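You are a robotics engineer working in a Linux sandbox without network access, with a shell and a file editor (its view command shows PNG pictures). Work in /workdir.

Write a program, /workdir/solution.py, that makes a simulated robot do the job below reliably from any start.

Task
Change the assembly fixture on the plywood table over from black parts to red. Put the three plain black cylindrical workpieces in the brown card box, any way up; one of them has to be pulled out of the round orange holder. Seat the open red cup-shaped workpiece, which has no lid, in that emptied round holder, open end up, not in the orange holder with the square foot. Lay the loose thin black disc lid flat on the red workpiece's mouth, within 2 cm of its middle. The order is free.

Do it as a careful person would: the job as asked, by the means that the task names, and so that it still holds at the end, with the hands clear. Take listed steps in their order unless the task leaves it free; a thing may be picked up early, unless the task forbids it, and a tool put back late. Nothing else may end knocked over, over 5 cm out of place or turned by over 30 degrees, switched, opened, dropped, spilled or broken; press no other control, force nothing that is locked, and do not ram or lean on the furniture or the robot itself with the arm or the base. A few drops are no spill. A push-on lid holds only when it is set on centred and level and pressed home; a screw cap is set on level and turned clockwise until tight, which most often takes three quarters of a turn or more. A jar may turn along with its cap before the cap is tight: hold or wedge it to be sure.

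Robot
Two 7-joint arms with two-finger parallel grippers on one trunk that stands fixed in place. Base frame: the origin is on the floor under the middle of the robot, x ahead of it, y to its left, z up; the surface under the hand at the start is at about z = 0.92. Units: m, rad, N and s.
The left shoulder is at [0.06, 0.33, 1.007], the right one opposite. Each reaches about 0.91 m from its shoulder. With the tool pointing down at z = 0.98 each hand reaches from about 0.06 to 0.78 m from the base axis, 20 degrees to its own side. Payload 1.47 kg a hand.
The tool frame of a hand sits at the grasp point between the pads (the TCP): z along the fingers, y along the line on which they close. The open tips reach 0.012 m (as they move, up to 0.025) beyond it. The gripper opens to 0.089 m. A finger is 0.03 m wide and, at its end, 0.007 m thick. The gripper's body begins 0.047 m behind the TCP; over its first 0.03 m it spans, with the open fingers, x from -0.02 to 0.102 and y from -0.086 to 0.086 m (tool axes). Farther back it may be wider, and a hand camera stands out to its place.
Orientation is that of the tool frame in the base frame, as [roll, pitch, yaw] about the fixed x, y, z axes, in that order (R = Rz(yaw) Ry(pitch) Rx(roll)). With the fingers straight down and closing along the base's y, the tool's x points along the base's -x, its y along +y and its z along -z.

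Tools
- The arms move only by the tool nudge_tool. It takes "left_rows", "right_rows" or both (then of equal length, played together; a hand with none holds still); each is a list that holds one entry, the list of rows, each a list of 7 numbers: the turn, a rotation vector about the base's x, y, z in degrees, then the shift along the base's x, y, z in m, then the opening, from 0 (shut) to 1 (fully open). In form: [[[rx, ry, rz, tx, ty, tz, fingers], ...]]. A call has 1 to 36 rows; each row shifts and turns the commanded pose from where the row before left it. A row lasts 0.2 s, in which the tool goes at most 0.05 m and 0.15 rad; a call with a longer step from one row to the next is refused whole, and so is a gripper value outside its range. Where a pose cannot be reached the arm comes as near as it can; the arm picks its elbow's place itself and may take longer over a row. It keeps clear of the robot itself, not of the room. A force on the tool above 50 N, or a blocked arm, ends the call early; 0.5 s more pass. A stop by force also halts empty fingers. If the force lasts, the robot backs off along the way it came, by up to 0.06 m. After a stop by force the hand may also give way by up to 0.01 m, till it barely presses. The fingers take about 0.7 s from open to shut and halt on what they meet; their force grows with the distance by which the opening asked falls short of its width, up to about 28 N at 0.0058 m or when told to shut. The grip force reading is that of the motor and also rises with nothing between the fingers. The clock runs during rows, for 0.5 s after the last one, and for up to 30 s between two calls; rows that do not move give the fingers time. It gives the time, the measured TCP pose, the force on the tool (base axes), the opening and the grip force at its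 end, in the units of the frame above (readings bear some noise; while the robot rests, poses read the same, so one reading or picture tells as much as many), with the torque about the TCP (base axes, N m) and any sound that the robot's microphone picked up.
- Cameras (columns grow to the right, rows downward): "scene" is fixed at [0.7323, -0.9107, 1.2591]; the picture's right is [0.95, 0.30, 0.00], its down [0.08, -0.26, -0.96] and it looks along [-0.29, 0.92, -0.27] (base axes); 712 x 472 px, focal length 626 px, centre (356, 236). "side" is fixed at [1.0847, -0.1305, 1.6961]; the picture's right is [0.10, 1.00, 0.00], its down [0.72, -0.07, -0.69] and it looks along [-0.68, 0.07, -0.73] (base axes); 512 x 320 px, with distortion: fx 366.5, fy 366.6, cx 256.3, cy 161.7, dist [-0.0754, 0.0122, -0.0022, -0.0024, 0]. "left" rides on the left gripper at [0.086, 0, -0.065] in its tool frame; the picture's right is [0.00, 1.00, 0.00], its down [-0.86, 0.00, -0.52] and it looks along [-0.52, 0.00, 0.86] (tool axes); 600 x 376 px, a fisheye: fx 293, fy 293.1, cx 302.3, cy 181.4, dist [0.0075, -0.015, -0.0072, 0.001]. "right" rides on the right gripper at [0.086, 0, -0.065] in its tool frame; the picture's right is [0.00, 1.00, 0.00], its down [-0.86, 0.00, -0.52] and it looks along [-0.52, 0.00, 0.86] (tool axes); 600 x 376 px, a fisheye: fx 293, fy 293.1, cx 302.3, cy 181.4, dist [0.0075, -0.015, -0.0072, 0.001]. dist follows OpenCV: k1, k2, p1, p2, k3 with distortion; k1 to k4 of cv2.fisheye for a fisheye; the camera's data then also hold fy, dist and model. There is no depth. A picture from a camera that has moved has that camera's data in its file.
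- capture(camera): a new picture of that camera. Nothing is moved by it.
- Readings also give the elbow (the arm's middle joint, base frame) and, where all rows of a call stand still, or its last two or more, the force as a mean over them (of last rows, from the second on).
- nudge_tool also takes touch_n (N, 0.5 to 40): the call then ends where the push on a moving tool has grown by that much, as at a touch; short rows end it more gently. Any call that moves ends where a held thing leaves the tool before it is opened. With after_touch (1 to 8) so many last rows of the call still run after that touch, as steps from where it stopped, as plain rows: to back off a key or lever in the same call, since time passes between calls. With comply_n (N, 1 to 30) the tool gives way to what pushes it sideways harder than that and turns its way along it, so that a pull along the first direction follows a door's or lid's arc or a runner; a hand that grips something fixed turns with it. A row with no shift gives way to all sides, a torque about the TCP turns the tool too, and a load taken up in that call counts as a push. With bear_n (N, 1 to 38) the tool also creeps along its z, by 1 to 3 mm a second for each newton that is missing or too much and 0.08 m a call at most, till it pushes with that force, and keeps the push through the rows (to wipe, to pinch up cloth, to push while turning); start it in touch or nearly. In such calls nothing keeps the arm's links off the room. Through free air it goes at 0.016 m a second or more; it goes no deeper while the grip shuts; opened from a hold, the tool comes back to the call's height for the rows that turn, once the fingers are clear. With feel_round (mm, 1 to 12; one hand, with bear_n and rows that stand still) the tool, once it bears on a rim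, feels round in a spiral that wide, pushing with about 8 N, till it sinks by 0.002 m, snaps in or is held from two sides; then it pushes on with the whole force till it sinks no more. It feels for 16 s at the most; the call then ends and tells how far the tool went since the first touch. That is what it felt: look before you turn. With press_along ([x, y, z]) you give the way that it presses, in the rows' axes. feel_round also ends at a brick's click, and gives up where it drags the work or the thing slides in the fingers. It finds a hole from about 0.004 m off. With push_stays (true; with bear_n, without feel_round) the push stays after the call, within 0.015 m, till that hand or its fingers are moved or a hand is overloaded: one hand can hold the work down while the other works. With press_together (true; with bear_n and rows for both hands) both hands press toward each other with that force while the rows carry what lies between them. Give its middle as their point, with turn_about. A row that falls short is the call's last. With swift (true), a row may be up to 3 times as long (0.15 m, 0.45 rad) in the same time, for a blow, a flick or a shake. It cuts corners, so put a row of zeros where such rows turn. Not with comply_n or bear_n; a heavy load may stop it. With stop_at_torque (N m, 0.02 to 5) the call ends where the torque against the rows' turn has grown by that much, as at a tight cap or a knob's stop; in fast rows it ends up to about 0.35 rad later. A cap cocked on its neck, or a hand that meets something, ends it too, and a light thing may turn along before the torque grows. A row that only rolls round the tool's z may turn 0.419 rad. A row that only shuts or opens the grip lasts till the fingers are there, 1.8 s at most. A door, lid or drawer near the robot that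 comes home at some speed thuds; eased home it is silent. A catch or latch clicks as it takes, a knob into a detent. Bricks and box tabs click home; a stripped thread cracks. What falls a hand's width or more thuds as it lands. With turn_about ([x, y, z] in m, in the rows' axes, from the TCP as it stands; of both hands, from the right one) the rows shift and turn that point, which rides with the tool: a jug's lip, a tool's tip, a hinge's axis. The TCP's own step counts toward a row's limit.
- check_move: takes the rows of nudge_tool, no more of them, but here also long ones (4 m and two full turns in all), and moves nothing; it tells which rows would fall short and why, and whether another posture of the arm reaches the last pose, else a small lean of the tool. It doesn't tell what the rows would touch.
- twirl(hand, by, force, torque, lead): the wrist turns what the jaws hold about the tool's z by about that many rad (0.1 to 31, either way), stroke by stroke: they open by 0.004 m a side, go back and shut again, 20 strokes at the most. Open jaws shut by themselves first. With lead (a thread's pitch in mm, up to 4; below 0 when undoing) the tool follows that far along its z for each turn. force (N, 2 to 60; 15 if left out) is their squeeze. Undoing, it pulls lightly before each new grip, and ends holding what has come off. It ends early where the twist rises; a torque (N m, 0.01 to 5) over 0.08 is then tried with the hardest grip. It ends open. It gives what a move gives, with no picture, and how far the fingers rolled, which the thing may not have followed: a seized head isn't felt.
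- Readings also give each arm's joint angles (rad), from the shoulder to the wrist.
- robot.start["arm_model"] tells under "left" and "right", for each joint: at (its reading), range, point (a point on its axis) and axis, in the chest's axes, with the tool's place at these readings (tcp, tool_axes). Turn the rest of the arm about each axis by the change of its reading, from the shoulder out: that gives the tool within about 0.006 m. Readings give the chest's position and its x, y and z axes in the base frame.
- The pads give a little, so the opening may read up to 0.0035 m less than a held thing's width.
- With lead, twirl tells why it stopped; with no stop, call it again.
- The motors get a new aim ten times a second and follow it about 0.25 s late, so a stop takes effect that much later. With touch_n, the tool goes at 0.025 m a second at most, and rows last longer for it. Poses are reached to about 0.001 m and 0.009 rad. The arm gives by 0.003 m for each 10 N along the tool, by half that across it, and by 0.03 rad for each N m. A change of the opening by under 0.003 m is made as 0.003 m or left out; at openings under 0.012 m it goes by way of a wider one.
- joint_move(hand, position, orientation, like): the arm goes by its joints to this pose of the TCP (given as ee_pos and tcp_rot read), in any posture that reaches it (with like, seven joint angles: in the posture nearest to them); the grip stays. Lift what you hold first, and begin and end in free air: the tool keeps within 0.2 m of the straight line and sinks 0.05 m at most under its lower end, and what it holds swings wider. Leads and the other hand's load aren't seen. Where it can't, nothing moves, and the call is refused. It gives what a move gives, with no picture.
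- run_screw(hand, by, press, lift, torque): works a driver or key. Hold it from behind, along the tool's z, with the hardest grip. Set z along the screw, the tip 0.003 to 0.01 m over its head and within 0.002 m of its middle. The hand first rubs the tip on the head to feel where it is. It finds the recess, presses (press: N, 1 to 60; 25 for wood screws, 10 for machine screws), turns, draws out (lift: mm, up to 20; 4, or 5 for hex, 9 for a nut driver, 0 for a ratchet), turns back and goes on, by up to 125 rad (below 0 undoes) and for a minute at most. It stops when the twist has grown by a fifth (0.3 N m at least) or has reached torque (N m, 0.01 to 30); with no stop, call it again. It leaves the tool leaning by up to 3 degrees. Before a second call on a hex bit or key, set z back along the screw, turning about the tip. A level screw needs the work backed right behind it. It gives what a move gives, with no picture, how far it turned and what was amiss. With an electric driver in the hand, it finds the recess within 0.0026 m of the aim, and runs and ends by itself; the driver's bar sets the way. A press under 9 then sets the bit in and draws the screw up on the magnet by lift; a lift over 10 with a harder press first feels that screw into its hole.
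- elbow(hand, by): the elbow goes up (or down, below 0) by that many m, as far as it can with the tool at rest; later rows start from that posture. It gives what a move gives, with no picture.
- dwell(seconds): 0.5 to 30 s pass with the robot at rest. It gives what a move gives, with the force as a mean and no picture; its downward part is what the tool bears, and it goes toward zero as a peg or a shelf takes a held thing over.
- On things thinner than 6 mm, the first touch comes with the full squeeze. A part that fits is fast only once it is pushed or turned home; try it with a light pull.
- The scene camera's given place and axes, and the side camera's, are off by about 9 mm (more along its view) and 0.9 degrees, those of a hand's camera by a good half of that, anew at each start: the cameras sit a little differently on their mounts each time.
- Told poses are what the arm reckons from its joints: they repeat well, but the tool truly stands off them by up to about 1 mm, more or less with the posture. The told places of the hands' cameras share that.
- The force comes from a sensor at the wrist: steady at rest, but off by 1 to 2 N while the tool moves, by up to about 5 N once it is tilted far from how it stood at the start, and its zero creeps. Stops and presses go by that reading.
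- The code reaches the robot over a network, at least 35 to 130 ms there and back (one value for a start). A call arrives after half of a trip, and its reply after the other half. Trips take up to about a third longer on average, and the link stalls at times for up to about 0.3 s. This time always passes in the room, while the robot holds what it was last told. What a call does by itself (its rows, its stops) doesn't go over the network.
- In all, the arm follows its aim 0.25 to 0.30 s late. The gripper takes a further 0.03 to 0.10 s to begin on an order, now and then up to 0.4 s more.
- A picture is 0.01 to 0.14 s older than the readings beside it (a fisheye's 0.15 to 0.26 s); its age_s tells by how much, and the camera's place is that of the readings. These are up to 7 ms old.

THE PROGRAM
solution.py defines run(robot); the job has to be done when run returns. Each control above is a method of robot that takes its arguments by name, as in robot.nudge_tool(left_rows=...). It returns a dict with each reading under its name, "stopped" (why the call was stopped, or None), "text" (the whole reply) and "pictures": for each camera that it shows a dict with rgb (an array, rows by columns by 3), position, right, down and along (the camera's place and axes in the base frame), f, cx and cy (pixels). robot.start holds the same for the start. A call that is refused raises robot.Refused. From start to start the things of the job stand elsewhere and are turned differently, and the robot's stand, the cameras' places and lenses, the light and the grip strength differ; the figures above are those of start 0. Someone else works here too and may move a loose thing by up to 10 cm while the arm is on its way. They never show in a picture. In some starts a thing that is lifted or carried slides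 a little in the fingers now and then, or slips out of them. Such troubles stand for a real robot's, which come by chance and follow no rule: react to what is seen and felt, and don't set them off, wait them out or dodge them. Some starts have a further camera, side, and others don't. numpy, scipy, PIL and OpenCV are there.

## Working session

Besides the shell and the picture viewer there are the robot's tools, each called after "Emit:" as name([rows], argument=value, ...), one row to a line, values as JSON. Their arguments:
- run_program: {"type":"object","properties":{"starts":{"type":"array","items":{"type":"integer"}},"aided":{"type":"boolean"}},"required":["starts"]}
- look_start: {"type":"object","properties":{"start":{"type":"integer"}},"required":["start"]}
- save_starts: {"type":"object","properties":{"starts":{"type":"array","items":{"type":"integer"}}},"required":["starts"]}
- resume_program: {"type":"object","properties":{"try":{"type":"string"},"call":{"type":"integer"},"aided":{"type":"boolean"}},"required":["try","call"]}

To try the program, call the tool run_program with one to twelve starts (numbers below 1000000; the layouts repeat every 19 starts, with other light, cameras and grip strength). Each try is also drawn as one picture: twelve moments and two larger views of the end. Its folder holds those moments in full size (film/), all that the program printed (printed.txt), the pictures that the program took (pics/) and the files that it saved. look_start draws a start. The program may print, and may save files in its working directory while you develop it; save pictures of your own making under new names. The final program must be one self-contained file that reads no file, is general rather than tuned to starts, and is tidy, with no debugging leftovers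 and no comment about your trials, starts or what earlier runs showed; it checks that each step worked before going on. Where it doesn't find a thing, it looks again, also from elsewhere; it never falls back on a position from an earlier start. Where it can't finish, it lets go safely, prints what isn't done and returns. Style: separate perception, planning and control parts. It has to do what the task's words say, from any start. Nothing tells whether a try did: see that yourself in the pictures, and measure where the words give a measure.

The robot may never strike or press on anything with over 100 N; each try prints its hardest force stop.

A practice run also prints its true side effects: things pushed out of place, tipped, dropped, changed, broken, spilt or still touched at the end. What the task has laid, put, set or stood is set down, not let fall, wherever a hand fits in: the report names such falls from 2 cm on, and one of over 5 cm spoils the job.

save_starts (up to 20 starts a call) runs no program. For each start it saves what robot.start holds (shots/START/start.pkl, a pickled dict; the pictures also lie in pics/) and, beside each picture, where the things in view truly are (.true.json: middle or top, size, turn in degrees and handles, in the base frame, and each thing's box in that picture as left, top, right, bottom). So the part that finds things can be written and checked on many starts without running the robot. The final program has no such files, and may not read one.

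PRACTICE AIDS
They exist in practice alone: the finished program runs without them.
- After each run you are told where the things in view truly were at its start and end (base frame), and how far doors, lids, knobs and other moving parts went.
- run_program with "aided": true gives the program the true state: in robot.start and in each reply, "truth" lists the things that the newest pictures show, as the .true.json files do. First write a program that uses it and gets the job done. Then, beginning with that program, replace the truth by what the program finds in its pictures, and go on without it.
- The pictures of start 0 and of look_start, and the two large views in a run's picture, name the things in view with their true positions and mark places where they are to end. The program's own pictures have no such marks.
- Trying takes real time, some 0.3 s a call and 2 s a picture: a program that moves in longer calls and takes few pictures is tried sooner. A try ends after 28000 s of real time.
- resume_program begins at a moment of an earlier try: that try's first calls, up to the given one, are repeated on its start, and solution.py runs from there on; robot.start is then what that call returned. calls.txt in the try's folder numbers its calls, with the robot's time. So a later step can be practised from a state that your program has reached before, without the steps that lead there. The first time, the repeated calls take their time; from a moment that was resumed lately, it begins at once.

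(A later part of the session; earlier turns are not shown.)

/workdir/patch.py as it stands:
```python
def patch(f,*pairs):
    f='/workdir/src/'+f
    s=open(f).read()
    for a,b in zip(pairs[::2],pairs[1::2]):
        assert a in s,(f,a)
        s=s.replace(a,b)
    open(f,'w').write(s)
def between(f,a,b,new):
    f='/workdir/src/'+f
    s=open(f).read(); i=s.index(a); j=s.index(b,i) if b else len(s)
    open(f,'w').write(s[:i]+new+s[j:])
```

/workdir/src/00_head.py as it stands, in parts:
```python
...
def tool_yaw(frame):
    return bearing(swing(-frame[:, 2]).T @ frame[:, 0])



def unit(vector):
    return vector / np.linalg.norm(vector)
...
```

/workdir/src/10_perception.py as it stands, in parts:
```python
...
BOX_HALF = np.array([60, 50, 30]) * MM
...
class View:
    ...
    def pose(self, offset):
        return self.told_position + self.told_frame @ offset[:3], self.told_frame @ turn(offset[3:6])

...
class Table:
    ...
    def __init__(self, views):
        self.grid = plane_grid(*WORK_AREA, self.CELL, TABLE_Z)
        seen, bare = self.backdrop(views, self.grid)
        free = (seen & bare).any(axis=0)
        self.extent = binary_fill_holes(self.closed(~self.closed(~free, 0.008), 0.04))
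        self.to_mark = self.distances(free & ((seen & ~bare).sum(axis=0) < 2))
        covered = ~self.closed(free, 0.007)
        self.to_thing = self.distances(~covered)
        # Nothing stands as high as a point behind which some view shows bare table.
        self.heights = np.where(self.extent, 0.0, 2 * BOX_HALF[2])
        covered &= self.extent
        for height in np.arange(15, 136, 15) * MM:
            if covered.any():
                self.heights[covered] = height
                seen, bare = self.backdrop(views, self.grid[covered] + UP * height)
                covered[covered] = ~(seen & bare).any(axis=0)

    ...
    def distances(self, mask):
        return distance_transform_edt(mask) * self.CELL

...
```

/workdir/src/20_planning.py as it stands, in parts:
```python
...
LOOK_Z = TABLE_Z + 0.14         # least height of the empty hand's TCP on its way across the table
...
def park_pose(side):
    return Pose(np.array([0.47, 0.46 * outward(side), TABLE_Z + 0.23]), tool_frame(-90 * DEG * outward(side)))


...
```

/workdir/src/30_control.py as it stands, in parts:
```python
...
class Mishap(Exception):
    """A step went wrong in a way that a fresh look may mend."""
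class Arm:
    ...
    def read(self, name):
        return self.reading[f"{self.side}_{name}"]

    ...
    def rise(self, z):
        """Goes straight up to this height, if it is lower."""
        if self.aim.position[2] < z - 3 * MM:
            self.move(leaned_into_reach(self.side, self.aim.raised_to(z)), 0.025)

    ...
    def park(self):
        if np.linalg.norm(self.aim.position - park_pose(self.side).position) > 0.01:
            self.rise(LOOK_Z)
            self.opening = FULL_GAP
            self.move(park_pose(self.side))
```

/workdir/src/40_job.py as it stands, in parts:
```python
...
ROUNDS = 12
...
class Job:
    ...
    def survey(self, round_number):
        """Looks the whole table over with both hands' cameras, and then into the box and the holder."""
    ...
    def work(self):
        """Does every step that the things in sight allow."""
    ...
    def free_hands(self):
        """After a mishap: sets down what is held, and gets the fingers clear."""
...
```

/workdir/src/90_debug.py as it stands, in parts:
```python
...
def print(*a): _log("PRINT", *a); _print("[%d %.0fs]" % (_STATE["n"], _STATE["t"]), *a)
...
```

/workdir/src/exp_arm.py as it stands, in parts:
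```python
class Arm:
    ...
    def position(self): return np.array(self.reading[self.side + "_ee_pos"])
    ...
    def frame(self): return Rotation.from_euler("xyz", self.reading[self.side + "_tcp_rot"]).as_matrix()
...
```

```bash
cd /workdir && cat src/30_control.py src/90_debug.py
```

```text
# ---------------------------------------------------------------------------- control

class Mishap(Exception):
    """A step went wrong in a way that a fresh look may mend."""


class Arm:
    """One arm with its gripper and camera."""

    def __init__(self, robot, side):
        self.robot, self.side = robot, side
        self.camera = Camera()
        self.reading = robot.start
        self.aim = self.pose        # as commanded
        self.opening = FULL_GAP
        self.held = None            # in the tool frame

    def read(self, name):
        return self.reading[f"{self.side}_{name}"]

    @property
    def pose(self):
        return Pose(np.array(self.read("ee_pos")), Rotation.from_euler("xyz", self.read("tcp_rot")).as_matrix())

    @property
    def gap(self):
        return self.read("finger_gap")

    @property
    def load(self):
        """The held thing in the base frame."""
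        return self.pose.carrying(self.held)

    def unfold(self, pose):
        """Goes to the pose by the joints, into a posture with the elbow up and the shoulder facing the work."""
        ahead, sign = heading(self.side, pose.position), outward(self.side)
        posture = [-sign * ahead, 0.2, 0, 1.4, 0, 1.3, sign * wrap(tool_yaw(pose.frame) - ahead)]
        self.reading = self.robot.joint_move(
            hand=self.side, position=pose.position.tolist(),
            orientation=Rotation.from_matrix(pose.frame).as_euler("xyz").tolist(), like=list(map(float, posture)))
        self.aim = self.pose

    def path(self, goal, step):
        """Poses on the straight way to the goal. The tool turns the way that keeps the last joint off its stops."""
        start = self.aim
        ahead = [heading(self.side, pose.position) for pose in (start, goal)]
        twisted = ahead[0] + outward(self.side) * self.read("joint angles")[6]
        yaws = [twisted + wrap(tool_yaw(start.frame) - twisted), ahead[1] + wrap(tool_yaw(goal.frame) - ahead[1])]
        backs = [-start.frame[:, 2], -goal.frame[:, 2]]
        turning = abs(yaws[1] - yaws[0]) + 1.1 * np.linalg.norm(backs[1] - backs[0])
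        count = int(max(np.linalg.norm(goal.position - start.position) / step, turning / min(0.135, 25 * step))) + 1
        return [Pose(start.position + share * (goal.position - start.position),
                     tool_frame(yaws[0] + share * (yaws[1] - yaws[0]), unit(backs[0] + share * (backs[1] - backs[0]))))
                for share in np.arange(1, count + 1) / count]

    def follow(self, share):
        """Corrects the reckoned aim by a share of what the measured pose differs from it."""
        pose, aim = self.pose, self.aim
        self.aim = Pose(aim.position + share * (pose.position - aim.position),
                        turn(share * rotvec(pose.frame @ aim.frame.T)) @ aim.frame)

    def play(self, poses, **options):
        """Runs through the poses. Returns why it was stopped, or None."""
        for first in range(0, len(poses), 36):
            rows = []
            for pose in poses[first:first + 36]:
                rows.append([*(rotvec(pose.frame @ self.aim.frame.T) / DEG).tolist(),
                             *(pose.position - self.aim.position).tolist(), min(1.0, self.opening / FULL_GAP)])
                self.aim = pose
            self.reading = self.robot.nudge_tool(**{f"{self.side}_rows": [rows]}, **options)
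            self.follow(1.0 if self.reading["stopped"] else 0.35)
            if self.held and not self.is_gripping():
                name, self.held = self.held.shape.name, None
                raise Mishap(f"the {name} slipped out of the fingers")
            if self.reading["stopped"]:
                return self.reading["stopped"]
        return None

    def move(self, goal, step=0.04):
        stopped = self.play(self.path(goal, step) + [goal])
        if stopped:
            raise Mishap(f"the {self.side} arm was stopped: {stopped}")
        if np.linalg.norm(self.pose.position - goal.position) > 0.01:
            self.aim = self.pose
            raise Mishap(f"the {self.side} arm fell short of its goal")

    def rise(self, z):
        """Goes straight up to this height, if it is lower."""
        if self.aim.position[2] < z - 3 * MM:
            self.move(leaned_into_reach(self.side, self.aim.raised_to(z)), 0.025)

    def travel(self, goal, z=LOOK_Z):
        """Goes up to this height and across, to the goal or to a place over it."""
        self.rise(z)
        self.move(leaned_into_reach(self.side, goal.raised_to(z)))

    def lower(self, goal, step=0.005):
        """Goes slowly to a goal among the things on the table, where nothing should be in the way."""
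        if self.feel(goal, step):
            raise Mishap(f"the {self.side} hand met something on its way")

    def settle(self, goal):
        """Trims the commanded position till the measured one is at the goal."""
        for _ in range(3):
            if np.linalg.norm(goal.position - self.pose.position) < 0.8 * MM:
                break
            self.follow(0.5)
            self.move(goal)

    def feel(self, goal, step=0.004, force=3.0):
        """Goes slowly toward the goal and stops at a touch. True if it touched."""
        return self.play(self.path(goal, step), touch_n=force) is not None

    def set_gap(self, gap):
        self.opening = gap
        self.play([self.aim])

    def is_gripping(self):
        return abs(self.gap - 2 * RADIUS) < 4 * MM

    def grip(self, part):
        self.set_gap(0.0)
        self.play([self.aim])
        if not self.is_gripping():
            raise Mishap(f"the fingers missed the {part.shape.name}")
        self.held = self.pose.gripping(part)
        self.held.centre[1] = 0.0

    def release(self, gap):
        """Opens this far and draws the fingers back."""
        self.held = None
        self.set_gap(gap)
        self.move(self.aim.backed(0.03), 0.01)

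    def look(self):
        picture = self.robot.capture(camera=self.side)["pictures"][self.side]
        return View(picture, self.camera, [self.pose.to_base(solid) for solid in finger_solids(self.gap)])

    def look_from(self, pose):
        self.travel(pose)
        return self.look()

    def check_grip(self):
        """Looks how the held thing sits in the fingers, and gives the view."""
        view = self.look()
        self.held = fit_held(self.held, self.pose, view)
        return view

    def park(self):
        if np.linalg.norm(self.aim.position - park_pose(self.side).position) > 0.01:
            self.rise(LOOK_Z)
            self.opening = FULL_GAP
            self.move(park_pose(self.side))


# ---- debugging tail (development only)
import pickle as _pk, time as _time, traceback as _tb
np.set_printoptions(precision=1, suppress=True, linewidth=250)
_LOG = []; _REC = []; _STATE = {"n": 0, "t": 0.0, "depth": 0}
def _fmt(x):
    if isinstance(x, Thing): return "%s%s tilt%.1f@%.0f yaw%.1f s%.2f" % (x.shape.name[:5], x.centre / MM, np.arccos(np.clip(x.axis[2], -1, 1)) / DEG, bearing(x.axis) / DEG, x.yaw / DEG, x.score)
    if isinstance(x, Pose): return "P%s" % (x.position / MM)
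    if isinstance(x, Grip): return "Grip(%s %s yaw%.0f lean%.0f cost%.1f)" % (x.side, x.purpose, x.yaw / DEG, x.lean / DEG, x.cost)
    if isinstance(x, Shape): return x.name[:5]
    if isinstance(x, (list, tuple)): return "[" + ", ".join(_fmt(v) for v in x) + "]"
    if isinstance(x, float): return "%.3f" % x
    if isinstance(x, np.ndarray): return str(x / MM)
    return str(x)[:120]
def _log(*a): _LOG.append("%3d %5.1f " % (_STATE["n"], _STATE["t"]) + " ".join(_fmt(x) if not isinstance(x, str) else x for x in a))
def _wrap(name):
    f = globals()[name]
    def g(*a, **k):
        _STATE["depth"] += 1
        try: r = f(*a, **k)
        finally: _STATE["depth"] -= 1
        if _STATE["depth"] == 0: _log(name, r)
        return r
    globals()[name] = g
for _n in ("find_parts find_holder find_box refit fit_holder fit_box holder_content box_content choose_grip choose_box_slot choose_rest carry_height with_mouth fit " + globals().get("_MORE", "")).split():
    if _n in globals(): _wrap(_n)
def _wrapm(name):
    f = getattr(Arm, name)
    def g(self, *a, **k):
        r = f(self, *a, **k)
        _log(self.side[0], name, (self.pose.position - a[0].position) if a and isinstance(a[0], Pose) else "", "->", r, "F", str(np.array(self.read("ft_force"))), "T", str(np.array(self.read("ft_torque")) * 1000), "gap %.1f" % (self.gap / MM), self.pose, self.held or "")
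        return r
    setattr(Arm, name, g)
for _n in "feel settle grip".split(): _wrapm(_n)
class _Spy:
    def __init__(s, robot): s._r = robot; s.start = robot.start; s.Refused = robot.Refused; _REC.append(("start", {}, {k: v for k, v in robot.start.items() if k != "pictures"}))
    def __getattr__(s, name):
        def call(**k):
            r = getattr(s._r, name)(**k); _STATE["n"] += 1; _STATE["t"] = r.get("t", _STATE["t"])
            rec = dict(r)
            if "pictures" in r: rec["pictures"] = {c: {kk: v for kk, v in p.items() if kk != "rgb"} for c, p in r["pictures"].items()}
            _REC.append((name, k, rec))
            if r.get("stopped"): _log("STOP", r["stopped"][:150])
            for key in r:
                if "sound" in key and r[key]: _log("SOUND", str(r[key])[:100])
            return r
        return call
_run = run
ROUNDS = 5
_print = print
def print(*a): _log("PRINT", *a); _print("[%d %.0fs]" % (_STATE["n"], _STATE["t"]), *a)
def run(robot):
    try: _run(_Spy(robot))
    except Exception: _print(_tb.format_exc()[-900:])
    finally:
        open("log.txt", "w").write("\n".join(_LOG) + "\n"); _pk.dump(_REC, open("rec.pkl", "wb"))
```

```bash
cd /workdir && cat src/40_job.py
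```

```text
# ---------------------------------------------------------------------------- the job

BLACK_COUNT = 3
ROUNDS = 12


@dataclass
class Scene:
    """What is known of the things on the table."""
    table: Table
    holder: Thing
    box: Thing
    loose: list                                     # parts that are neither in the holder nor in the box
    in_holder: list = field(default_factory=list)   # shapes, from the bottom up
    in_box: list = field(default_factory=list)

    def loose_part(self, shape):
        return best_of([part for part in self.loose if part.shape is shape])

    def undone(self):
        steps = [(len(self.in_box) >= BLACK_COUNT, "the three black workpieces do not all show in the box"),
                 (CUP in self.in_holder, "the red workpiece is not seated in the round holder"),
                 (LID in self.in_holder, "the lid does not lie flat on the red workpiece")]
        return [words for done, words in steps if not done]


class Job:
    def __init__(self, robot):
        self.arms = {side: Arm(robot, side) for side in SHOULDER}
        self.scene = None

    def use(self, side):
        """This arm, with the other one out of its way."""
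        for other in self.arms.values():
            if other.side != side:
                other.park()
        return self.arms[side]

    # ---- looking

    def survey(self, round_number):
        """Looks the whole table over with both hands' cameras, and then into the box and the holder."""
        views = []
        for side in self.arms:
            arm = self.use(side)
            arm.opening = FULL_GAP
            own = [arm.look_from(pose) for pose in survey_poses(side, round_number)]
            if not arm.camera.calibrated:
                calibrate(own)
            views += own
        if round_number < 2 and not all(arm.camera.calibrated for arm in self.arms.values()):
            raise Mishap("the views of the table do not line up")
        table = Table(views)
        holder, box = find_holder(views, table), find_box(views, table)
        if holder is None or box is None:
            raise Mishap("the round holder or the box is not in sight")
        parts = [part for part in find_parts(views, table) if not in_box(box, part.centre)]
        for thing in [holder, box] + parts:
            table.limit_height(thing)
        scene = self.scene = Scene(table, holder, box, parts)
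        self.inspect_box()
        self.inspect_holder()

    def inspect_box(self):
        """Looks straight down into the box."""
        scene = self.scene
        arm = self.use(nearer_side(scene.box.centre))
        ahead = heading(arm.side, scene.box.centre)
        view = arm.look_from(view_pose(arm.side, scene.box.centre, ahead, slant=0.0, lean=25 * DEG))
        self.track_box(view)
        scene.in_box = box_content(scene.box, view)

    def track_box(self, view, covers=()):
        box = fit_box(self.scene.box, [view], covers, spans=(10, 8, 5, 3))
        if box.score < 0.45 or apart(box.centre, self.scene.box.centre) > 0.008:
            raise Mishap("the box is not where it was")
        self.scene.box = box

    def inspect_holder(self):
        """Looks at the holder from the side that the hand works from, and through the gap between its walls."""
        scene = self.scene
        arm = self.use(nearer_side(scene.holder.centre))
        middle, yaw = seated(PIECE, scene.holder).centre, self.holder_yaw()
        views = [arm.look_from(view_pose(arm.side, middle, side)) for side in (yaw, across(arm.side, middle, yaw))]
        scene.in_holder = holder_content(scene.holder, views[1])
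        self.track_holder(views)
        scene.loose = [part for part in scene.loose if not scene.in_holder or apart(part.centre, middle) > 0.012]
        if LID in scene.in_holder:
            lid = refit(seated(LID, scene.holder), views)
            if lid is None or not lies_flat(lid, scene.holder):
                scene.in_holder.remove(LID)
                scene.loose += [lid] if lid else []

    def track_holder(self, views, covers=()):
        scene = self.scene
        holder = fit_holder(scene.holder, views, bool(scene.in_holder), covers)
        if holder.score < 0.5 or apart(holder.centre, scene.holder.centre) > 0.008:
            raise Mishap("the holder is not where it was")
        scene.holder = holder

    def holder_yaw(self):
        scene = self.scene
        yaw = choose_holder_yaw(nearer_side(scene.holder.centre), scene.holder, scene.table)
        if yaw is None:
            raise Mishap("the holder is out of reach")
        return yaw

    def measure(self, part, grip, covers):
        """The part as the hand that is to take it sees it from two sides."""
        arm = self.use(grip.side)
        yaws = across(arm.side, part.centre, grip.yaw, tool_yaw(arm.aim.frame)), grip.yaw
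        views = [arm.look_from(view_pose(arm.side, part.centre, yaw)) for yaw in yaws]
        seen = refit(part, views, covers)
        if seen is None:
            raise Mishap(f"the {part.shape.name} is not where it was")
        return with_mouth(seen, views)

    # ---- taking and putting

    def take(self, part, grip, covers, clearance=0.024):
        """Grips the part after a last look from close above it, and lifts it a little."""
        arm = self.use(grip.side)
        pose = grip_pose(part, grip.yaw, grip.lean)
        arm.opening = GRIP_GAP
        arm.travel(pose.backed(clearance))
        arm.lower(pose.backed(clearance))
        seen = refit(part, [arm.look()], covers)
        if seen is None or np.linalg.norm(seen.centre - part.centre) > 0.004:
            raise Mishap(f"the {part.shape.name} is not where it was")
        if arm.feel(pose, 0.004):
            if np.linalg.norm(arm.pose.position - pose.position) > 0.004:
                raise Mishap(f"the fingers met something beside the {part.shape.name}")
            pose = arm.pose.backed(1.5 * MM)
        arm.settle(pose)
        arm.grip(part)
        arm.move(arm.aim.shifted(UP * clearance), 0.006)
        return arm

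    def carry(self, arm, pose):
        """Carries the held thing to a place over this pose, no higher than the way calls for."""
        arm.travel(pose, carry_height(self.scene.table, arm.pose.position, pose.position))

    def set_down(self, arm, pose, gap, leeway):
        """Lowers the held thing till it touches, at this pose or up to leeway higher, and lets go."""
        if not arm.feel(pose.shifted(UP * 0.009), 0.005) and not arm.feel(pose.shifted(-UP * 0.012), 0.002):
            raise Mishap(f"the {arm.held.shape.name} found nothing to stand on")
        if arm.pose.position[2] > pose.position[2] + leeway:
            raise Mishap(f"the {arm.held.shape.name} met something on its way down")
        part = arm.load
        arm.release(gap)
        return part

    def put_aside(self, arm, taker, tip_over=False):
        """Sets the held thing on a free spot of the table."""
        scene = self.scene
        pose = choose_rest(arm.side, arm.pose, arm.held, scene.table, taker, tip_over)
        self.carry(arm, pose)
        part = self.set_down(arm, pose, GRIP_GAP, 0.02)
        return part if is_lying(part) else replace(part, frame=swing(UP * np.sign(part.axis[2])))

    def fetch(self, side, part, prefer):
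        """Gets a loose part into this hand, right way up; it is brought nearer and righted on the way if need be."""
        scene = self.scene
        scene.loose.remove(part)
        scene.table.limit_height(part, part.centre[2] - TABLE_Z - RADIUS)
        for _ in range(6):
            others = neighbours(part, scene.loose + [scene.holder])
            grip = choose_grip(side, part, scene.table, others, prefer)
            if grip:
                part = self.measure(part, grip, others)
                grip = choose_grip(side, part, scene.table, others, prefer)
            if grip is None:
                break
            arm = self.take(part, grip, others)
            arm.check_grip()
            if grip.purpose == "use":
                return arm
            part = self.put_aside(arm, side, tip_over=grip.purpose == "tip")
        raise Mishap(f"the hands cannot get at the {part.shape.name}")

    # ---- the steps

    def box_slot(self, prefer):
        """Where the next black workpiece is to stand in the box, and the tool's yaw there."""
        scene = self.scene
        spot, closing = choose_box_slot(scene.box, scene.in_box, BLACK_COUNT - len(scene.in_box))
        return spot, across(nearer_side(scene.box.centre), scene.box.centre, scene.box.yaw + closing, prefer)

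    def put_in_box(self, arm):
        scene = self.scene
        count = len(scene.in_box)
        spot, yaw = self.box_slot(tool_yaw(arm.aim.frame))

        def slot_pose():
            return resting_pose(arm.held, scene.box.centre + scene.box.frame @ spot, yaw, resting_lean(arm.held))

        self.carry(arm, slot_pose())
        self.track_box(arm.look(), [arm.load])
        arm.travel(slot_pose(), arm.aim.position[2])
        arm.settle(slot_pose().raised_to(arm.aim.position[2]))
        self.set_down(arm, slot_pose(), BOX_GAP, PIECE_HEIGHT + 4 * MM)
        self.inspect_box()
        if len(scene.in_box) <= count:
            raise Mishap("the black workpiece does not show in the box")

    def empty_holder(self):
        scene = self.scene
        grip = Grip(0.0, nearer_side(scene.holder.centre), self.holder_yaw(), 0.0, "use")
        arm = self.take(seated(PIECE, scene.holder), grip, [scene.holder], clearance=0.046)
        scene.in_holder = []
        self.put_in_box(arm)

    def lead_in(self, arm, yaw, push):
        """Leads the held thing in between the holder's walls. False if it catches on them.

        It has half a millimetre of play there. So it goes in tilted, with its low edge well inside one wall,
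        slides up to that wall, which lines the light holder up with it, and only then swings level.
        """
        def entry(tilt, inset, depth):
            return entry_pose(arm.held, self.scene.holder, yaw, tilt, inset, depth)

        tilt, inset, depth = 14 * DEG, 2 * push + MM, 4 * MM
        arm.lower(entry(tilt, inset, -8 * MM))
        arm.settle(entry(tilt, inset, -8 * MM))
        steps = [entry(tilt, inset, depth), entry(tilt, -push, depth), entry(tilt / 2, -push, depth),
                 entry(tilt / 4, -push, depth + MM), entry(0, 0.5 * MM, depth + 4 * MM)]
        if any(arm.feel(step, 0.0015) for step in steps):
            arm.move(arm.aim.shifted(UP * 0.02), 0.005)
            return False
        return True

    def put_in_holder(self, part):
        """Seats the red workpiece in the holder, or lays the lid on it."""
        scene, shape = self.scene, part.shape
        arm = self.fetch(nearer_side(scene.holder.centre), part, self.holder_yaw())
        for push in (1.5 * MM, 2.5 * MM, 3.5 * MM):
            middle = seated(PIECE, scene.holder).centre
            self.carry(arm, view_pose(arm.side, middle, self.holder_yaw(), CARRY_Z, slant=15 * DEG))
            self.track_holder([arm.check_grip()], [arm.load])
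            yaw = self.holder_yaw()
            self.carry(arm, entry_pose(arm.held, scene.holder, yaw, 14 * DEG, 2 * push + MM, 0))
            if self.lead_in(arm, yaw, push):
                break
        else:
            raise Mishap(f"the {shape.name} does not go in between the holder's walls")
        floor = scene.holder.centre + UP * (HOLDER_FLOOR + (PIECE_HEIGHT if shape is LID else 0))
        self.set_down(arm, resting_pose(arm.held, floor, yaw, resting_lean(arm.held)), GRIP_GAP, 6 * MM)
        self.inspect_holder()
        if shape not in scene.in_holder:
            raise Mishap(f"the {shape.name} is not in its place")

    def work(self):
        """Does every step that the things in sight allow."""
        scene = self.scene
        if scene.in_holder == [PIECE]:
            self.empty_holder()
        while len(scene.in_box) < BLACK_COUNT and scene.loose_part(PIECE):
            prefer = self.box_slot(None)[1]
            self.put_in_box(self.fetch(nearer_side(scene.box.centre), scene.loose_part(PIECE), prefer))
        if not scene.in_holder and scene.loose_part(CUP):
            self.put_in_holder(scene.loose_part(CUP))
        if scene.in_holder == [CUP] and scene.loose_part(LID):
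            self.put_in_holder(scene.loose_part(LID))
        self.inspect_box()

    def free_hands(self):
        """After a mishap: sets down what is held, and gets the fingers clear."""
        for arm in self.arms.values():
            if arm.held:
                self.put_aside(arm, arm.side)
            elif arm.opening == 0:
                arm.release(arm.gap + 6 * MM)
            arm.rise(LOOK_Z)


def run(robot):
    job = Job(robot)
    for side, arm in job.arms.items():
        arm.unfold(park_pose(side))
    for round_number in range(ROUNDS):
        try:
            job.free_hands()
            job.survey(round_number)
            job.work()
            if not job.scene.undone():
                break
        except Mishap as mishap:
            print(f"Looking again: {mishap}.")
    job.free_hands()
    for arm in job.arms.values():
        arm.park()
    undone = job.scene.undone() if job.scene else ["the holder and the box were not found"]
    print("Not done: " + "; ".join(undone) + "." if undone else "Done.")
```

```bash
cd /workdir && cat patch.py t11.py && cat dev.py && ls runs
```

```text
def patch(f,*pairs):
    f='/workdir/src/'+f
    s=open(f).read()
    for a,b in zip(pairs[::2],pairs[1::2]):
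        assert a in s,(f,a)
        s=s.replace(a,b)
    open(f,'w').write(s)
def between(f,a,b,new):
    f='/workdir/src/'+f
    s=open(f).read(); i=s.index(a); j=s.index(b,i) if b else len(s)
    open(f,'w').write(s[:i]+new+s[j:])
from t10 import *
ims=[]
for a in sys.argv[1:]:
    run,k=a.split(':'); run=glob.glob('runs/'+run)[0]; ns=surveys(run)[int(k)]
    V=views_of(run,only=set(ns)); vs=[V[n] for n in ns]; t0=time.time()
    T=Table(vs); t1=time.time()-t0; h=find_holder(vs,T); b=find_box(vs,T); P=find_parts(vs,T)
    raw=T.heights.copy()
    for t in [h,b]+P: T.limit_height(t)
    print(run,'%.1f'%t1,'box %.2f'%b.score,'holder yaw',choose_holder_yaw('right',h,T)/DEG)
    for p in P:
        if apart(p.centre,h.centre)<0.02: continue
        T.limit_height(p,p.centre[2]-TABLE_Z-RADIUS); t0=time.time()
        g=choose_grip('right',p,T,neighbours(p,P),1.5)
        print('  ',p.shape.name,p.axis,g.side,g.purpose,np.array([g.cost,g.yaw/DEG,g.lean/DEG]),'carry',[round(carry_height(T,p.centre,q.centre),3) for q in (h,b)],'%.1fs'%(time.time()-t0))
    for H in (raw,T.heights): ims.append(cv2.applyColorMap((H/0.135*255).clip(0,255).astype(np.uint8).T[::-1,::-1].copy(),cv2.COLORMAP_JET))
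sheet(ims,2)
import json,glob,cv2,numpy as np,time,os
src=''.join(open(f).read() for f in ['src/00_head.py','src/10_perception.py','src/20_planning.py','src/30_control.py','src/40_job.py'])
exec(compile(src,'core','exec'))
np.set_printoptions(precision=2,suppress=True,linewidth=200)
def load(path):
    d=json.load(open(path.replace('.png','.json'))); d['rgb']=cv2.imread(path)[:,:,::-1].copy(); return d
CAM=np.array([[0,1,0],[-0.856,0,-0.517],[-0.517,0,0.856]]).T; CAM=turn(rotvec(CAM))
def mkview(path,mount,gap=0.089):
    d=load(path); Rc=np.array([d['right'],d['down'],d['along']]).T; Rt=Rc@CAM.T
    p=np.array(d['position'])-Rt@np.array([0.086,0,-0.065]); return View(d,mount,[x@Rt.T+p for x in finger_solids(gap)])
def truth(s):
    seen={}
    for f in glob.glob(f'shots/{s%19}/pics/*.true.json'):
        for t in json.load(open(f))['things']: seen[(t['name'],tuple(t.get('centre',t.get('top'))))]=t
    return seen
def draw(v,things,scale=1,crop=None):
    im=cv2.resize(v.rgb[...,::-1].astype(np.uint8),None,fx=scale,fy=scale,interpolation=cv2.INTER_CUBIC)
    cs,_=cv2.findContours(cv2.resize(v.clear,None,fx=scale,fy=scale).astype(np.uint8),cv2.RETR_LIST,cv2.CHAIN_APPROX_NONE); cv2.drawContours(im,cs,-1,(255,128,0),1)
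    for t in things:
        for p in outline(v,t)[1]:
            q=((p+0.5)*scale).astype(int)
            im[q[1],q[0]]=(0,255,0)
    if crop: im=im[crop[1]*scale:crop[3]*scale,crop[0]*scale:crop[2]*scale]
    return im
import pickle
def views_of(run,upto=10**9,only=None):
    """call number -> View, with cameras calibrated as in the run"""
    rec=pickle.load(open(run+'/rec.pkl','rb')); cams={s:Camera() for s in SHOULDER}; files={s:sorted(glob.glob(f'{run}/pics/*_{s}.png'))[1:] for s in SHOULDER}
    cache=run+'/cams.pkl'; cached=os.path.exists(cache)
    if cached:
        for s,(o,w) in pickle.load(open(cache,'rb')).items(): cams[s].offset,cams[s].wood,cams[s].calibrated=o,w,True
    count={s:0 for s in SHOULDER}; out={}; last=rec[0][2]; own={s:[] for s in SHOULDER}
    for n,(name,k,r) in enumerate(rec):
        if n>upto: break
        if name!='capture': last=r if 'left_ee_pos' in r else last; continue
        s=k['camera']; f=files[s][count[s]]; count[s]+=1
        if only is not None and n not in only and (cached or count[s]>NSURVEY): continue
        d=dict(r['pictures'][s]); d['rgb']=cv2.imread(f)[:,:,::-1].copy()
        P=Pose(np.array(last[s+'_ee_pos']),Rotation.from_euler('xyz',last[s+'_tcp_rot']).as_matrix())
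        v=View(d,cams[s],[P.to_base(x) for x in finger_solids(last[s+'_finger_gap'])]); v.tool=P; v.file=f; v.side=s; out[n]=v
        if not cached and count[s]<=NSURVEY:
            own[s].append(v)
            if count[s]==NSURVEY: calibrate(own[s])
    if not cached: pickle.dump({s:(c.offset,c.wood) for s,c in cams.items()},open(cache,'wb'))
    return out
NSURVEY=len(survey_poses('left',0))
def maps(v,keys=('black','table','red')):
    return (np.dstack([v.likeness[k] for k in keys])*255).astype(np.uint8)
def sheet(ims,cols,name='my/m.png'):
    ims=list(ims)
    while len(ims)%cols: ims.append(ims[0]*0)
    cv2.imwrite(name,np.vstack([np.hstack(ims[i:i+cols]) for i in range(0,len(ims),cols)]))
def label(im,t): cv2.putText(im,str(t),(3,14),0,0.5,(0,255,255),1); return im
002_start0
003_start0
004_start0
005_start1
005_start10
005_start13
005_start2
005_start3
005_start4
005_start5
005_start6
005_start7
005_start8
006_start0
007_start1
007_start2
007_start3
```

```bash
cd /workdir && python3 - <<'E'
exec(open('patch.py').read())
patch('10_perception.py',
'''        self.heights = np.where(self.extent, 0.0, 2 * BOX_HALF[2])
        covered &= self.extent
''','''        self.heights = np.where(covered | ~self.extent, 2 * BOX_HALF[2], 0.0)
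        covered &= self.distances(self.extent) > 0.012
''')
patch('00_head.py','''(frame[:, 0])



def unit''' if False else '''T @ frame[:, 0])



def unit''','''T @ frame[:, 0])


def unit''')
patch('30_control.py',
'''    def unfold(self, pose):''','''    def command(self, control, **arguments):
        try:
            self.reading = control(**arguments)
        except self.robot.Refused as refusal:
            self.aim = self.pose
            raise Mishap(f"the {self.side} arm refused a move: {refusal}") from None

    def unfold(self, pose):''',
'''        self.reading = self.robot.joint_move(
            hand=self.side, position=pose.position.tolist(),
            orientation=Rotation.from_matrix(pose.frame).as_euler("xyz").tolist(), like=list(map(float, posture)))
''','''        self.command(self.robot.joint_move, hand=self.side, position=pose.position.tolist(),
                     orientation=Rotation.from_matrix(pose.frame).as_euler("xyz").tolist(),
                     like=list(map(float, posture)))
''',
'''self.reading = self.robot.nudge_tool(**{f"{self.side}_rows": [rows]}, **options)''','''self.command(self.robot.nudge_tool, **{f"{self.side}_rows": [rows]}, **options)''')
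between('40_job.py','def run(robot):',None,'''    def do_round(self, round_number):
        self.free_hands()
        self.survey(round_number)
        self.work()

    def withdraw(self):
        self.free_hands()
        for arm in self.arms.values():
            arm.park()


def attempt(step, *arguments):
    """Runs the step. False if it went wrong."""
    try:
        step(*arguments)
    except Mishap as mishap:
        print(f"Setback: {mishap}.")
        return False
    return True


def run(robot):
    job = Job(robot)
    for side, arm in job.arms.items():
        attempt(arm.unfold, park_pose(side))
    done = any(attempt(job.do_round, number) and not job.scene.undone() for number in range(ROUNDS))
    clear = any(attempt(job.withdraw) for _ in range(3))
    undone = job.scene.undone() if job.scene else ["the holder and the box were not found"]
    if not (done or undone):
        undone.append("the last look did not confirm the result")
    if not clear:
        undone.append("the hands are not clear")
    print("Not done: " + "; ".join(undone) + "." if undone else "Done.")
''')
s=open('src/40_job.py').read()
s=s.replace('''            arm.rise(LOOK_Z)


    def do_round''','''            arm.rise(LOOK_Z)

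    def do_round''')
open('src/40_job.py','w').write(s)
E
./build.sh && python3 t11.py 007_start1:0 007_start2:0 007_start3:0
```

```text
1499 solution.py
runs/007_start1 0.6 box 0.81 holder yaw 87.07649678065673
   lid [-0.25  0.2   0.95] right use [  1.86 320.73   0.  ] carry [1.03, 1.03] 0.0s
   red workpiece [0. 0. 1.] left shift [  0.08 -16.08   0.  ] carry [1.03, 1.03] 0.1s
   black workpiece [0. 0. 1.] right use [  0.59 141.59   0.  ] carry [np.float64(1.1), np.float64(1.1)] 0.0s
   black workpiece [0. 0. 1.] right use [  0.19 122.71   0.  ] carry [1.03, np.float64(1.04)] 0.0s
runs/007_start2 0.5 box 0.82 holder yaw 87.05023017535031
   red workpiece [0. 0. 1.] left shift [ 0.   -8.62  0.  ] carry [1.03, 1.03] 0.1s
   black workpiece [0. 0. 1.] right use [  0.15 115.38   0.  ] carry [1.03, 1.03] 0.0s
   lid [-0.24  0.21  0.95] right use [  3.07 317.92   0.  ] carry [1.03, 1.03] 0.0s
   black workpiece [0. 0. 1.] right use [  0.17 119.1    0.  ] carry [1.03, 1.03] 0.0s
runs/007_start3 0.4 box 0.88 holder yaw 87.64105856078541
   red workpiece [0.01 0.01 1.  ] left shift [ 0.  -4.8  0. ] carry [np.float64(1.04), 1.03] 0.1s
   lid [-0.24  0.21  0.95] right use [  2.77 318.39   0.  ] carry [1.03, 1.03] 0.0s
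   black workpiece [0. 0. 1.] right use [  0.15 115.44   0.  ] carry [1.03, 1.03] 0.0s
   black workpiece [0. 0. 1.] right use [  0.13 111.65   0.  ] carry [1.03, 1.03] 0.0s
```

View /workdir/my/m.png

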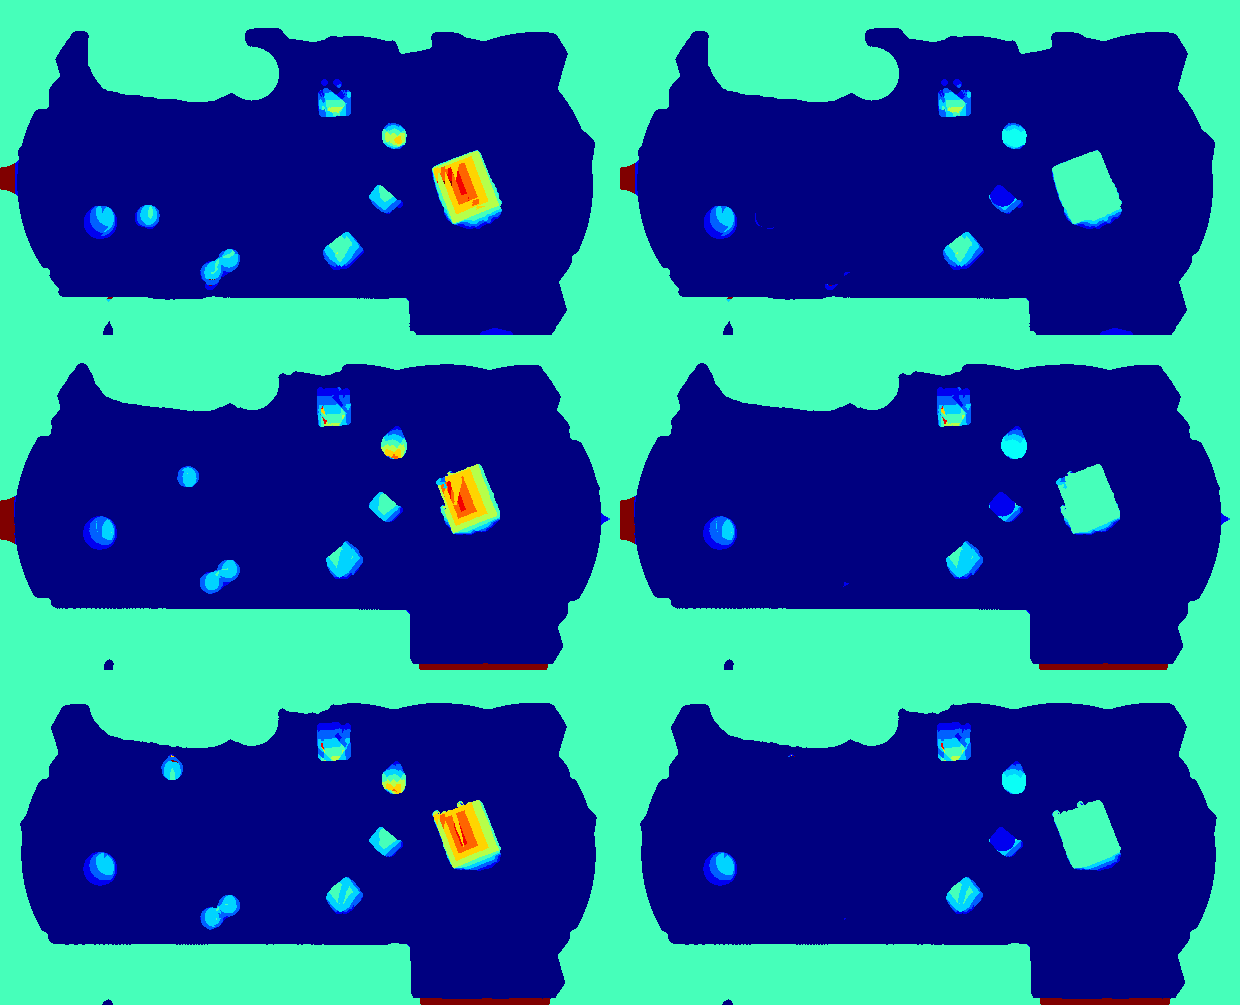

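Emit:
run_program(starts=[0,2,4])

```text
start 0: the program ran to its end; ended at 314 s after 198 calls; force stops 0; side effects: none; picture: runs/008_start0/film.png
truly, at the start (base frame, m): workpiece middle [0.423, 0.146, 0.933], turned 0.0 degrees; card box top [0.595, -0.362, 0.922], turned 21.0 degrees; workpiece middle [0.449, 0.11, 0.933], turned 50.0 degrees; workpiece middle [0.695, -0.218, 0.944], turned 0.0 degrees; workpiece middle [0.696, 0.182, 0.932], turned -99.0 degrees; round holder top [0.695, -0.218, 0.932], turned 0.0 degrees; workpiece lid middle [0.582, -0.196, 0.953], turned 140.0 degrees; steep ramp block middle [0.472, -0.119, 0.944], turned -52.0 degrees; shallow ramp block middle [0.581, -0.2, 0.942], turned 140.0 degrees; fixture board middle [0.619, -0.126, 0.923], turned 0.0 degrees; card box middle [0.595, -0.362, 0.95], turned 21.0 degrees
truly, at the end (base frame, m): workpiece middle [0.59, -0.341, 0.936], turned -1.0 degrees; card box top [0.595, -0.363, 0.922], turned 22.0 degrees; workpiece middle [0.561, -0.378, 0.936], turned 56.0 degrees; workpiece middle [0.608, -0.379, 0.936], turned 27.0 degrees; workpiece middle [0.695, -0.219, 0.944], turned -96.0 degrees; round holder top [0.695, -0.22, 0.932], turned -1.0 degrees; workpiece lid middle [0.695, -0.219, 0.959], turned -87.0 degrees; card box middle [0.595, -0.363, 0.95], turned 22.0 degrees; shallow ramp block middle [0.58, -0.2, 0.942], turned 140.0 degrees; round holder middle [0.695, -0.22, 0.949], turned 3.0 degrees; steep ramp block middle [0.472, -0.119, 0.944], turned -52.0 degrees; teach pendant raise button middle [0.815, 0.313, 0.967], slid to -0.0 (shut 0.0, open 0.003); teach pendant power button middle [0.811, 0.273, 0.967], slid to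 -0.0 (shut 0.0, open 0.003); fixture board middle [0.619, -0.126, 0.923], turned 0.0 degrees; teach pendant stop button middle [0.805, 0.221, 0.981], slid to 0.0 (shut 0.0, open 0.008)
truly, parts that move: teach pendant raise button slides from 0 (shut) to 3 (open) mm: -0 at the start, -0 to -0 on the way, -0 at the end; teach pendant power button slides from 0 (shut) to 3 (open) mm: -0 at the start, -0 to -0 on the way, -0 at the end; teach pendant stop button slides from 0 (shut) to 8 (open) mm: 0 at the start, 0 to 0 on the way, 0 at the end; teach pendant lower button slides from 0 (shut) to 3 (open) mm: -0 at the start, -0 to -0 on the way, -0 at the end
[198 314s] Done.

start 2: the program ran to its end; ended at 503 s after 310 calls; force stops 0; side effects: none; picture: runs/008_start2/film.png
truly, at the start (base frame, m): workpiece middle [0.423, 0.196, 0.933], turned 0.0 degrees; card box top [0.595, -0.312, 0.922], turned 21.0 degrees; workpiece middle [0.449, 0.16, 0.933], turned 50.0 degrees; workpiece middle [0.695, -0.168, 0.944], turned 0.0 degrees; workpiece middle [0.635, 0.241, 0.932], turned -36.0 degrees; round holder top [0.695, -0.168, 0.932], turned 0.0 degrees; workpiece lid middle [0.582, -0.146, 0.953], turned 140.0 degrees; steep ramp block middle [0.472, -0.069, 0.944], turned -52.0 degrees; shallow ramp block middle [0.581, -0.15, 0.942], turned 140.0 degrees; card box middle [0.595, -0.312, 0.95], turned 21.0 degrees; fixture board middle [0.619, -0.076, 0.923], turned 0.0 degrees; round holder middle [0.695, -0.168, 0.949], turned 4.0 degrees
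truly, at the end (base frame, m): workpiece middle [0.591, -0.289, 0.936], turned -4.0 degrees; card box top [0.595, -0.312, 0.922], turned 21.0 degrees; workpiece middle [0.564, -0.325, 0.936], turned 56.0 degrees; workpiece middle [0.61, -0.33, 0.936], turned 23.0 degrees; workpiece middle [0.698, -0.166, 0.944], turned -22.0 degrees; round holder top [0.698, -0.165, 0.932], turned -1.0 degrees; workpiece lid middle [0.698, -0.166, 0.959], turned -88.0 degrees; card box middle [0.595, -0.312, 0.95], turned 21.0 degrees; shallow ramp block middle [0.581, -0.15, 0.942], turned 140.0 degrees; teach pendant raise button middle [0.815, 0.363, 0.967], slid to -0.0 (shut 0.0, open 0.003); teach pendant power button middle [0.811, 0.323, 0.967], slid to -0.0 (shut 0.0, open 0.003); teach pendant stop button middle [0.805, 0.271, 0.981], slid to 0.0 (shut 0.0, open 0.008); round holder middle [0.698, -0.165, 0.949], turned 3.0 degrees; teach pendant lower button middle [0.799, 0.219, 0.967], slid to -0.0 (shut 0.0, open 0.003); steep ramp block middle [0.472, -0.069, 0.944], turned -52.0 degrees
truly, parts that move: teach pendant raise button slides from 0 (shut) to 3 (open) mm: -0 at the start, -0 to -0 on the way, -0 at the end; teach pendant power button slides from 0 (shut) to 3 (open) mm: -0 at the start, -0 to -0 on the way, -0 at the end; teach pendant stop button slides from 0 (shut) to 8 (open) mm: 0 at the start, 0 to 0 on the way, 0 at the end; teach pendant lower button slides from 0 (shut) to 3 (open) mm: -0 at the start, -0 to -0 on the way, -0 at the end
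[85 148s] Setback: the black workpiece is not where it was.
[200 330s] Setback: the red workpiece met something on its way down.
[310 503s] Done.

start 4: the program ran to its end; ended at 390 s after 243 calls; force stops 0; side effects: none; picture: runs/008_start4/film.png
truly, at the start (base frame, m): workpiece middle [0.423, 0.146, 0.933], turned 0.0 degrees; card box top [0.595, -0.362, 0.922], turned 21.0 degrees; workpiece middle [0.449, 0.11, 0.933], turned 50.0 degrees; workpiece middle [0.695, -0.218, 0.944], turned 0.0 degrees; workpiece middle [0.475, 0.235, 0.932], turned -160.0 degrees; round holder top [0.695, -0.218, 0.932], turned 0.0 degrees; workpiece lid middle [0.582, -0.196, 0.953], turned 140.0 degrees; steep ramp block middle [0.472, -0.119, 0.944], turned -52.0 degrees; shallow ramp block middle [0.581, -0.2, 0.942], turned 140.0 degrees; fixture board middle [0.619, -0.126, 0.923], turned 0.0 degrees; card box middle [0.595, -0.362, 0.95], turned 21.0 degrees
truly, at the end (base frame, m): workpiece middle [0.59, -0.337, 0.936], turned -1.0 degrees; card box top [0.595, -0.362, 0.922], turned 21.0 degrees; workpiece middle [0.565, -0.374, 0.936], turned 33.0 degrees; workpiece middle [0.608, -0.379, 0.936], turned 24.0 degrees; workpiece middle [0.694, -0.217, 0.944], turned -162.0 degrees; round holder top [0.694, -0.217, 0.932], turned -1.0 degrees; workpiece lid middle [0.694, -0.217, 0.959], turned -91.0 degrees; card box middle [0.595, -0.362, 0.95], turned 21.0 degrees; shallow ramp block middle [0.581, -0.2, 0.942], turned 140.0 degrees; round holder middle [0.694, -0.217, 0.949], turned 3.0 degrees; steep ramp block middle [0.472, -0.119, 0.944], turned -52.0 degrees; fixture board middle [0.619, -0.126, 0.923], turned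 0.0 degrees; teach pendant stop button middle [0.805, 0.221, 0.981], slid to 0.0 (shut 0.0, open 0.008)
truly, parts that move: teach pendant stop button slides from 0 (shut) to 8 (open) mm: 0 at the start, 0 to 0 on the way, 0 at the end; teach pendant lower button slides from 0 (shut) to 3 (open) mm: -0 at the start, -0 to -0 on the way, -0 at the end; teach pendant raise button slides from 0 (shut) to 3 (open) mm: -0 at the start, -0 to -0 on the way, -0 at the end; teach pendant power button slides from 0 (shut) to 3 (open) mm: -0 at the start, -0 to -0 on the way, -0 at the end
[93 157s] Setback: the black workpiece slipped out of the fingers.
[243 390s] Done.
```

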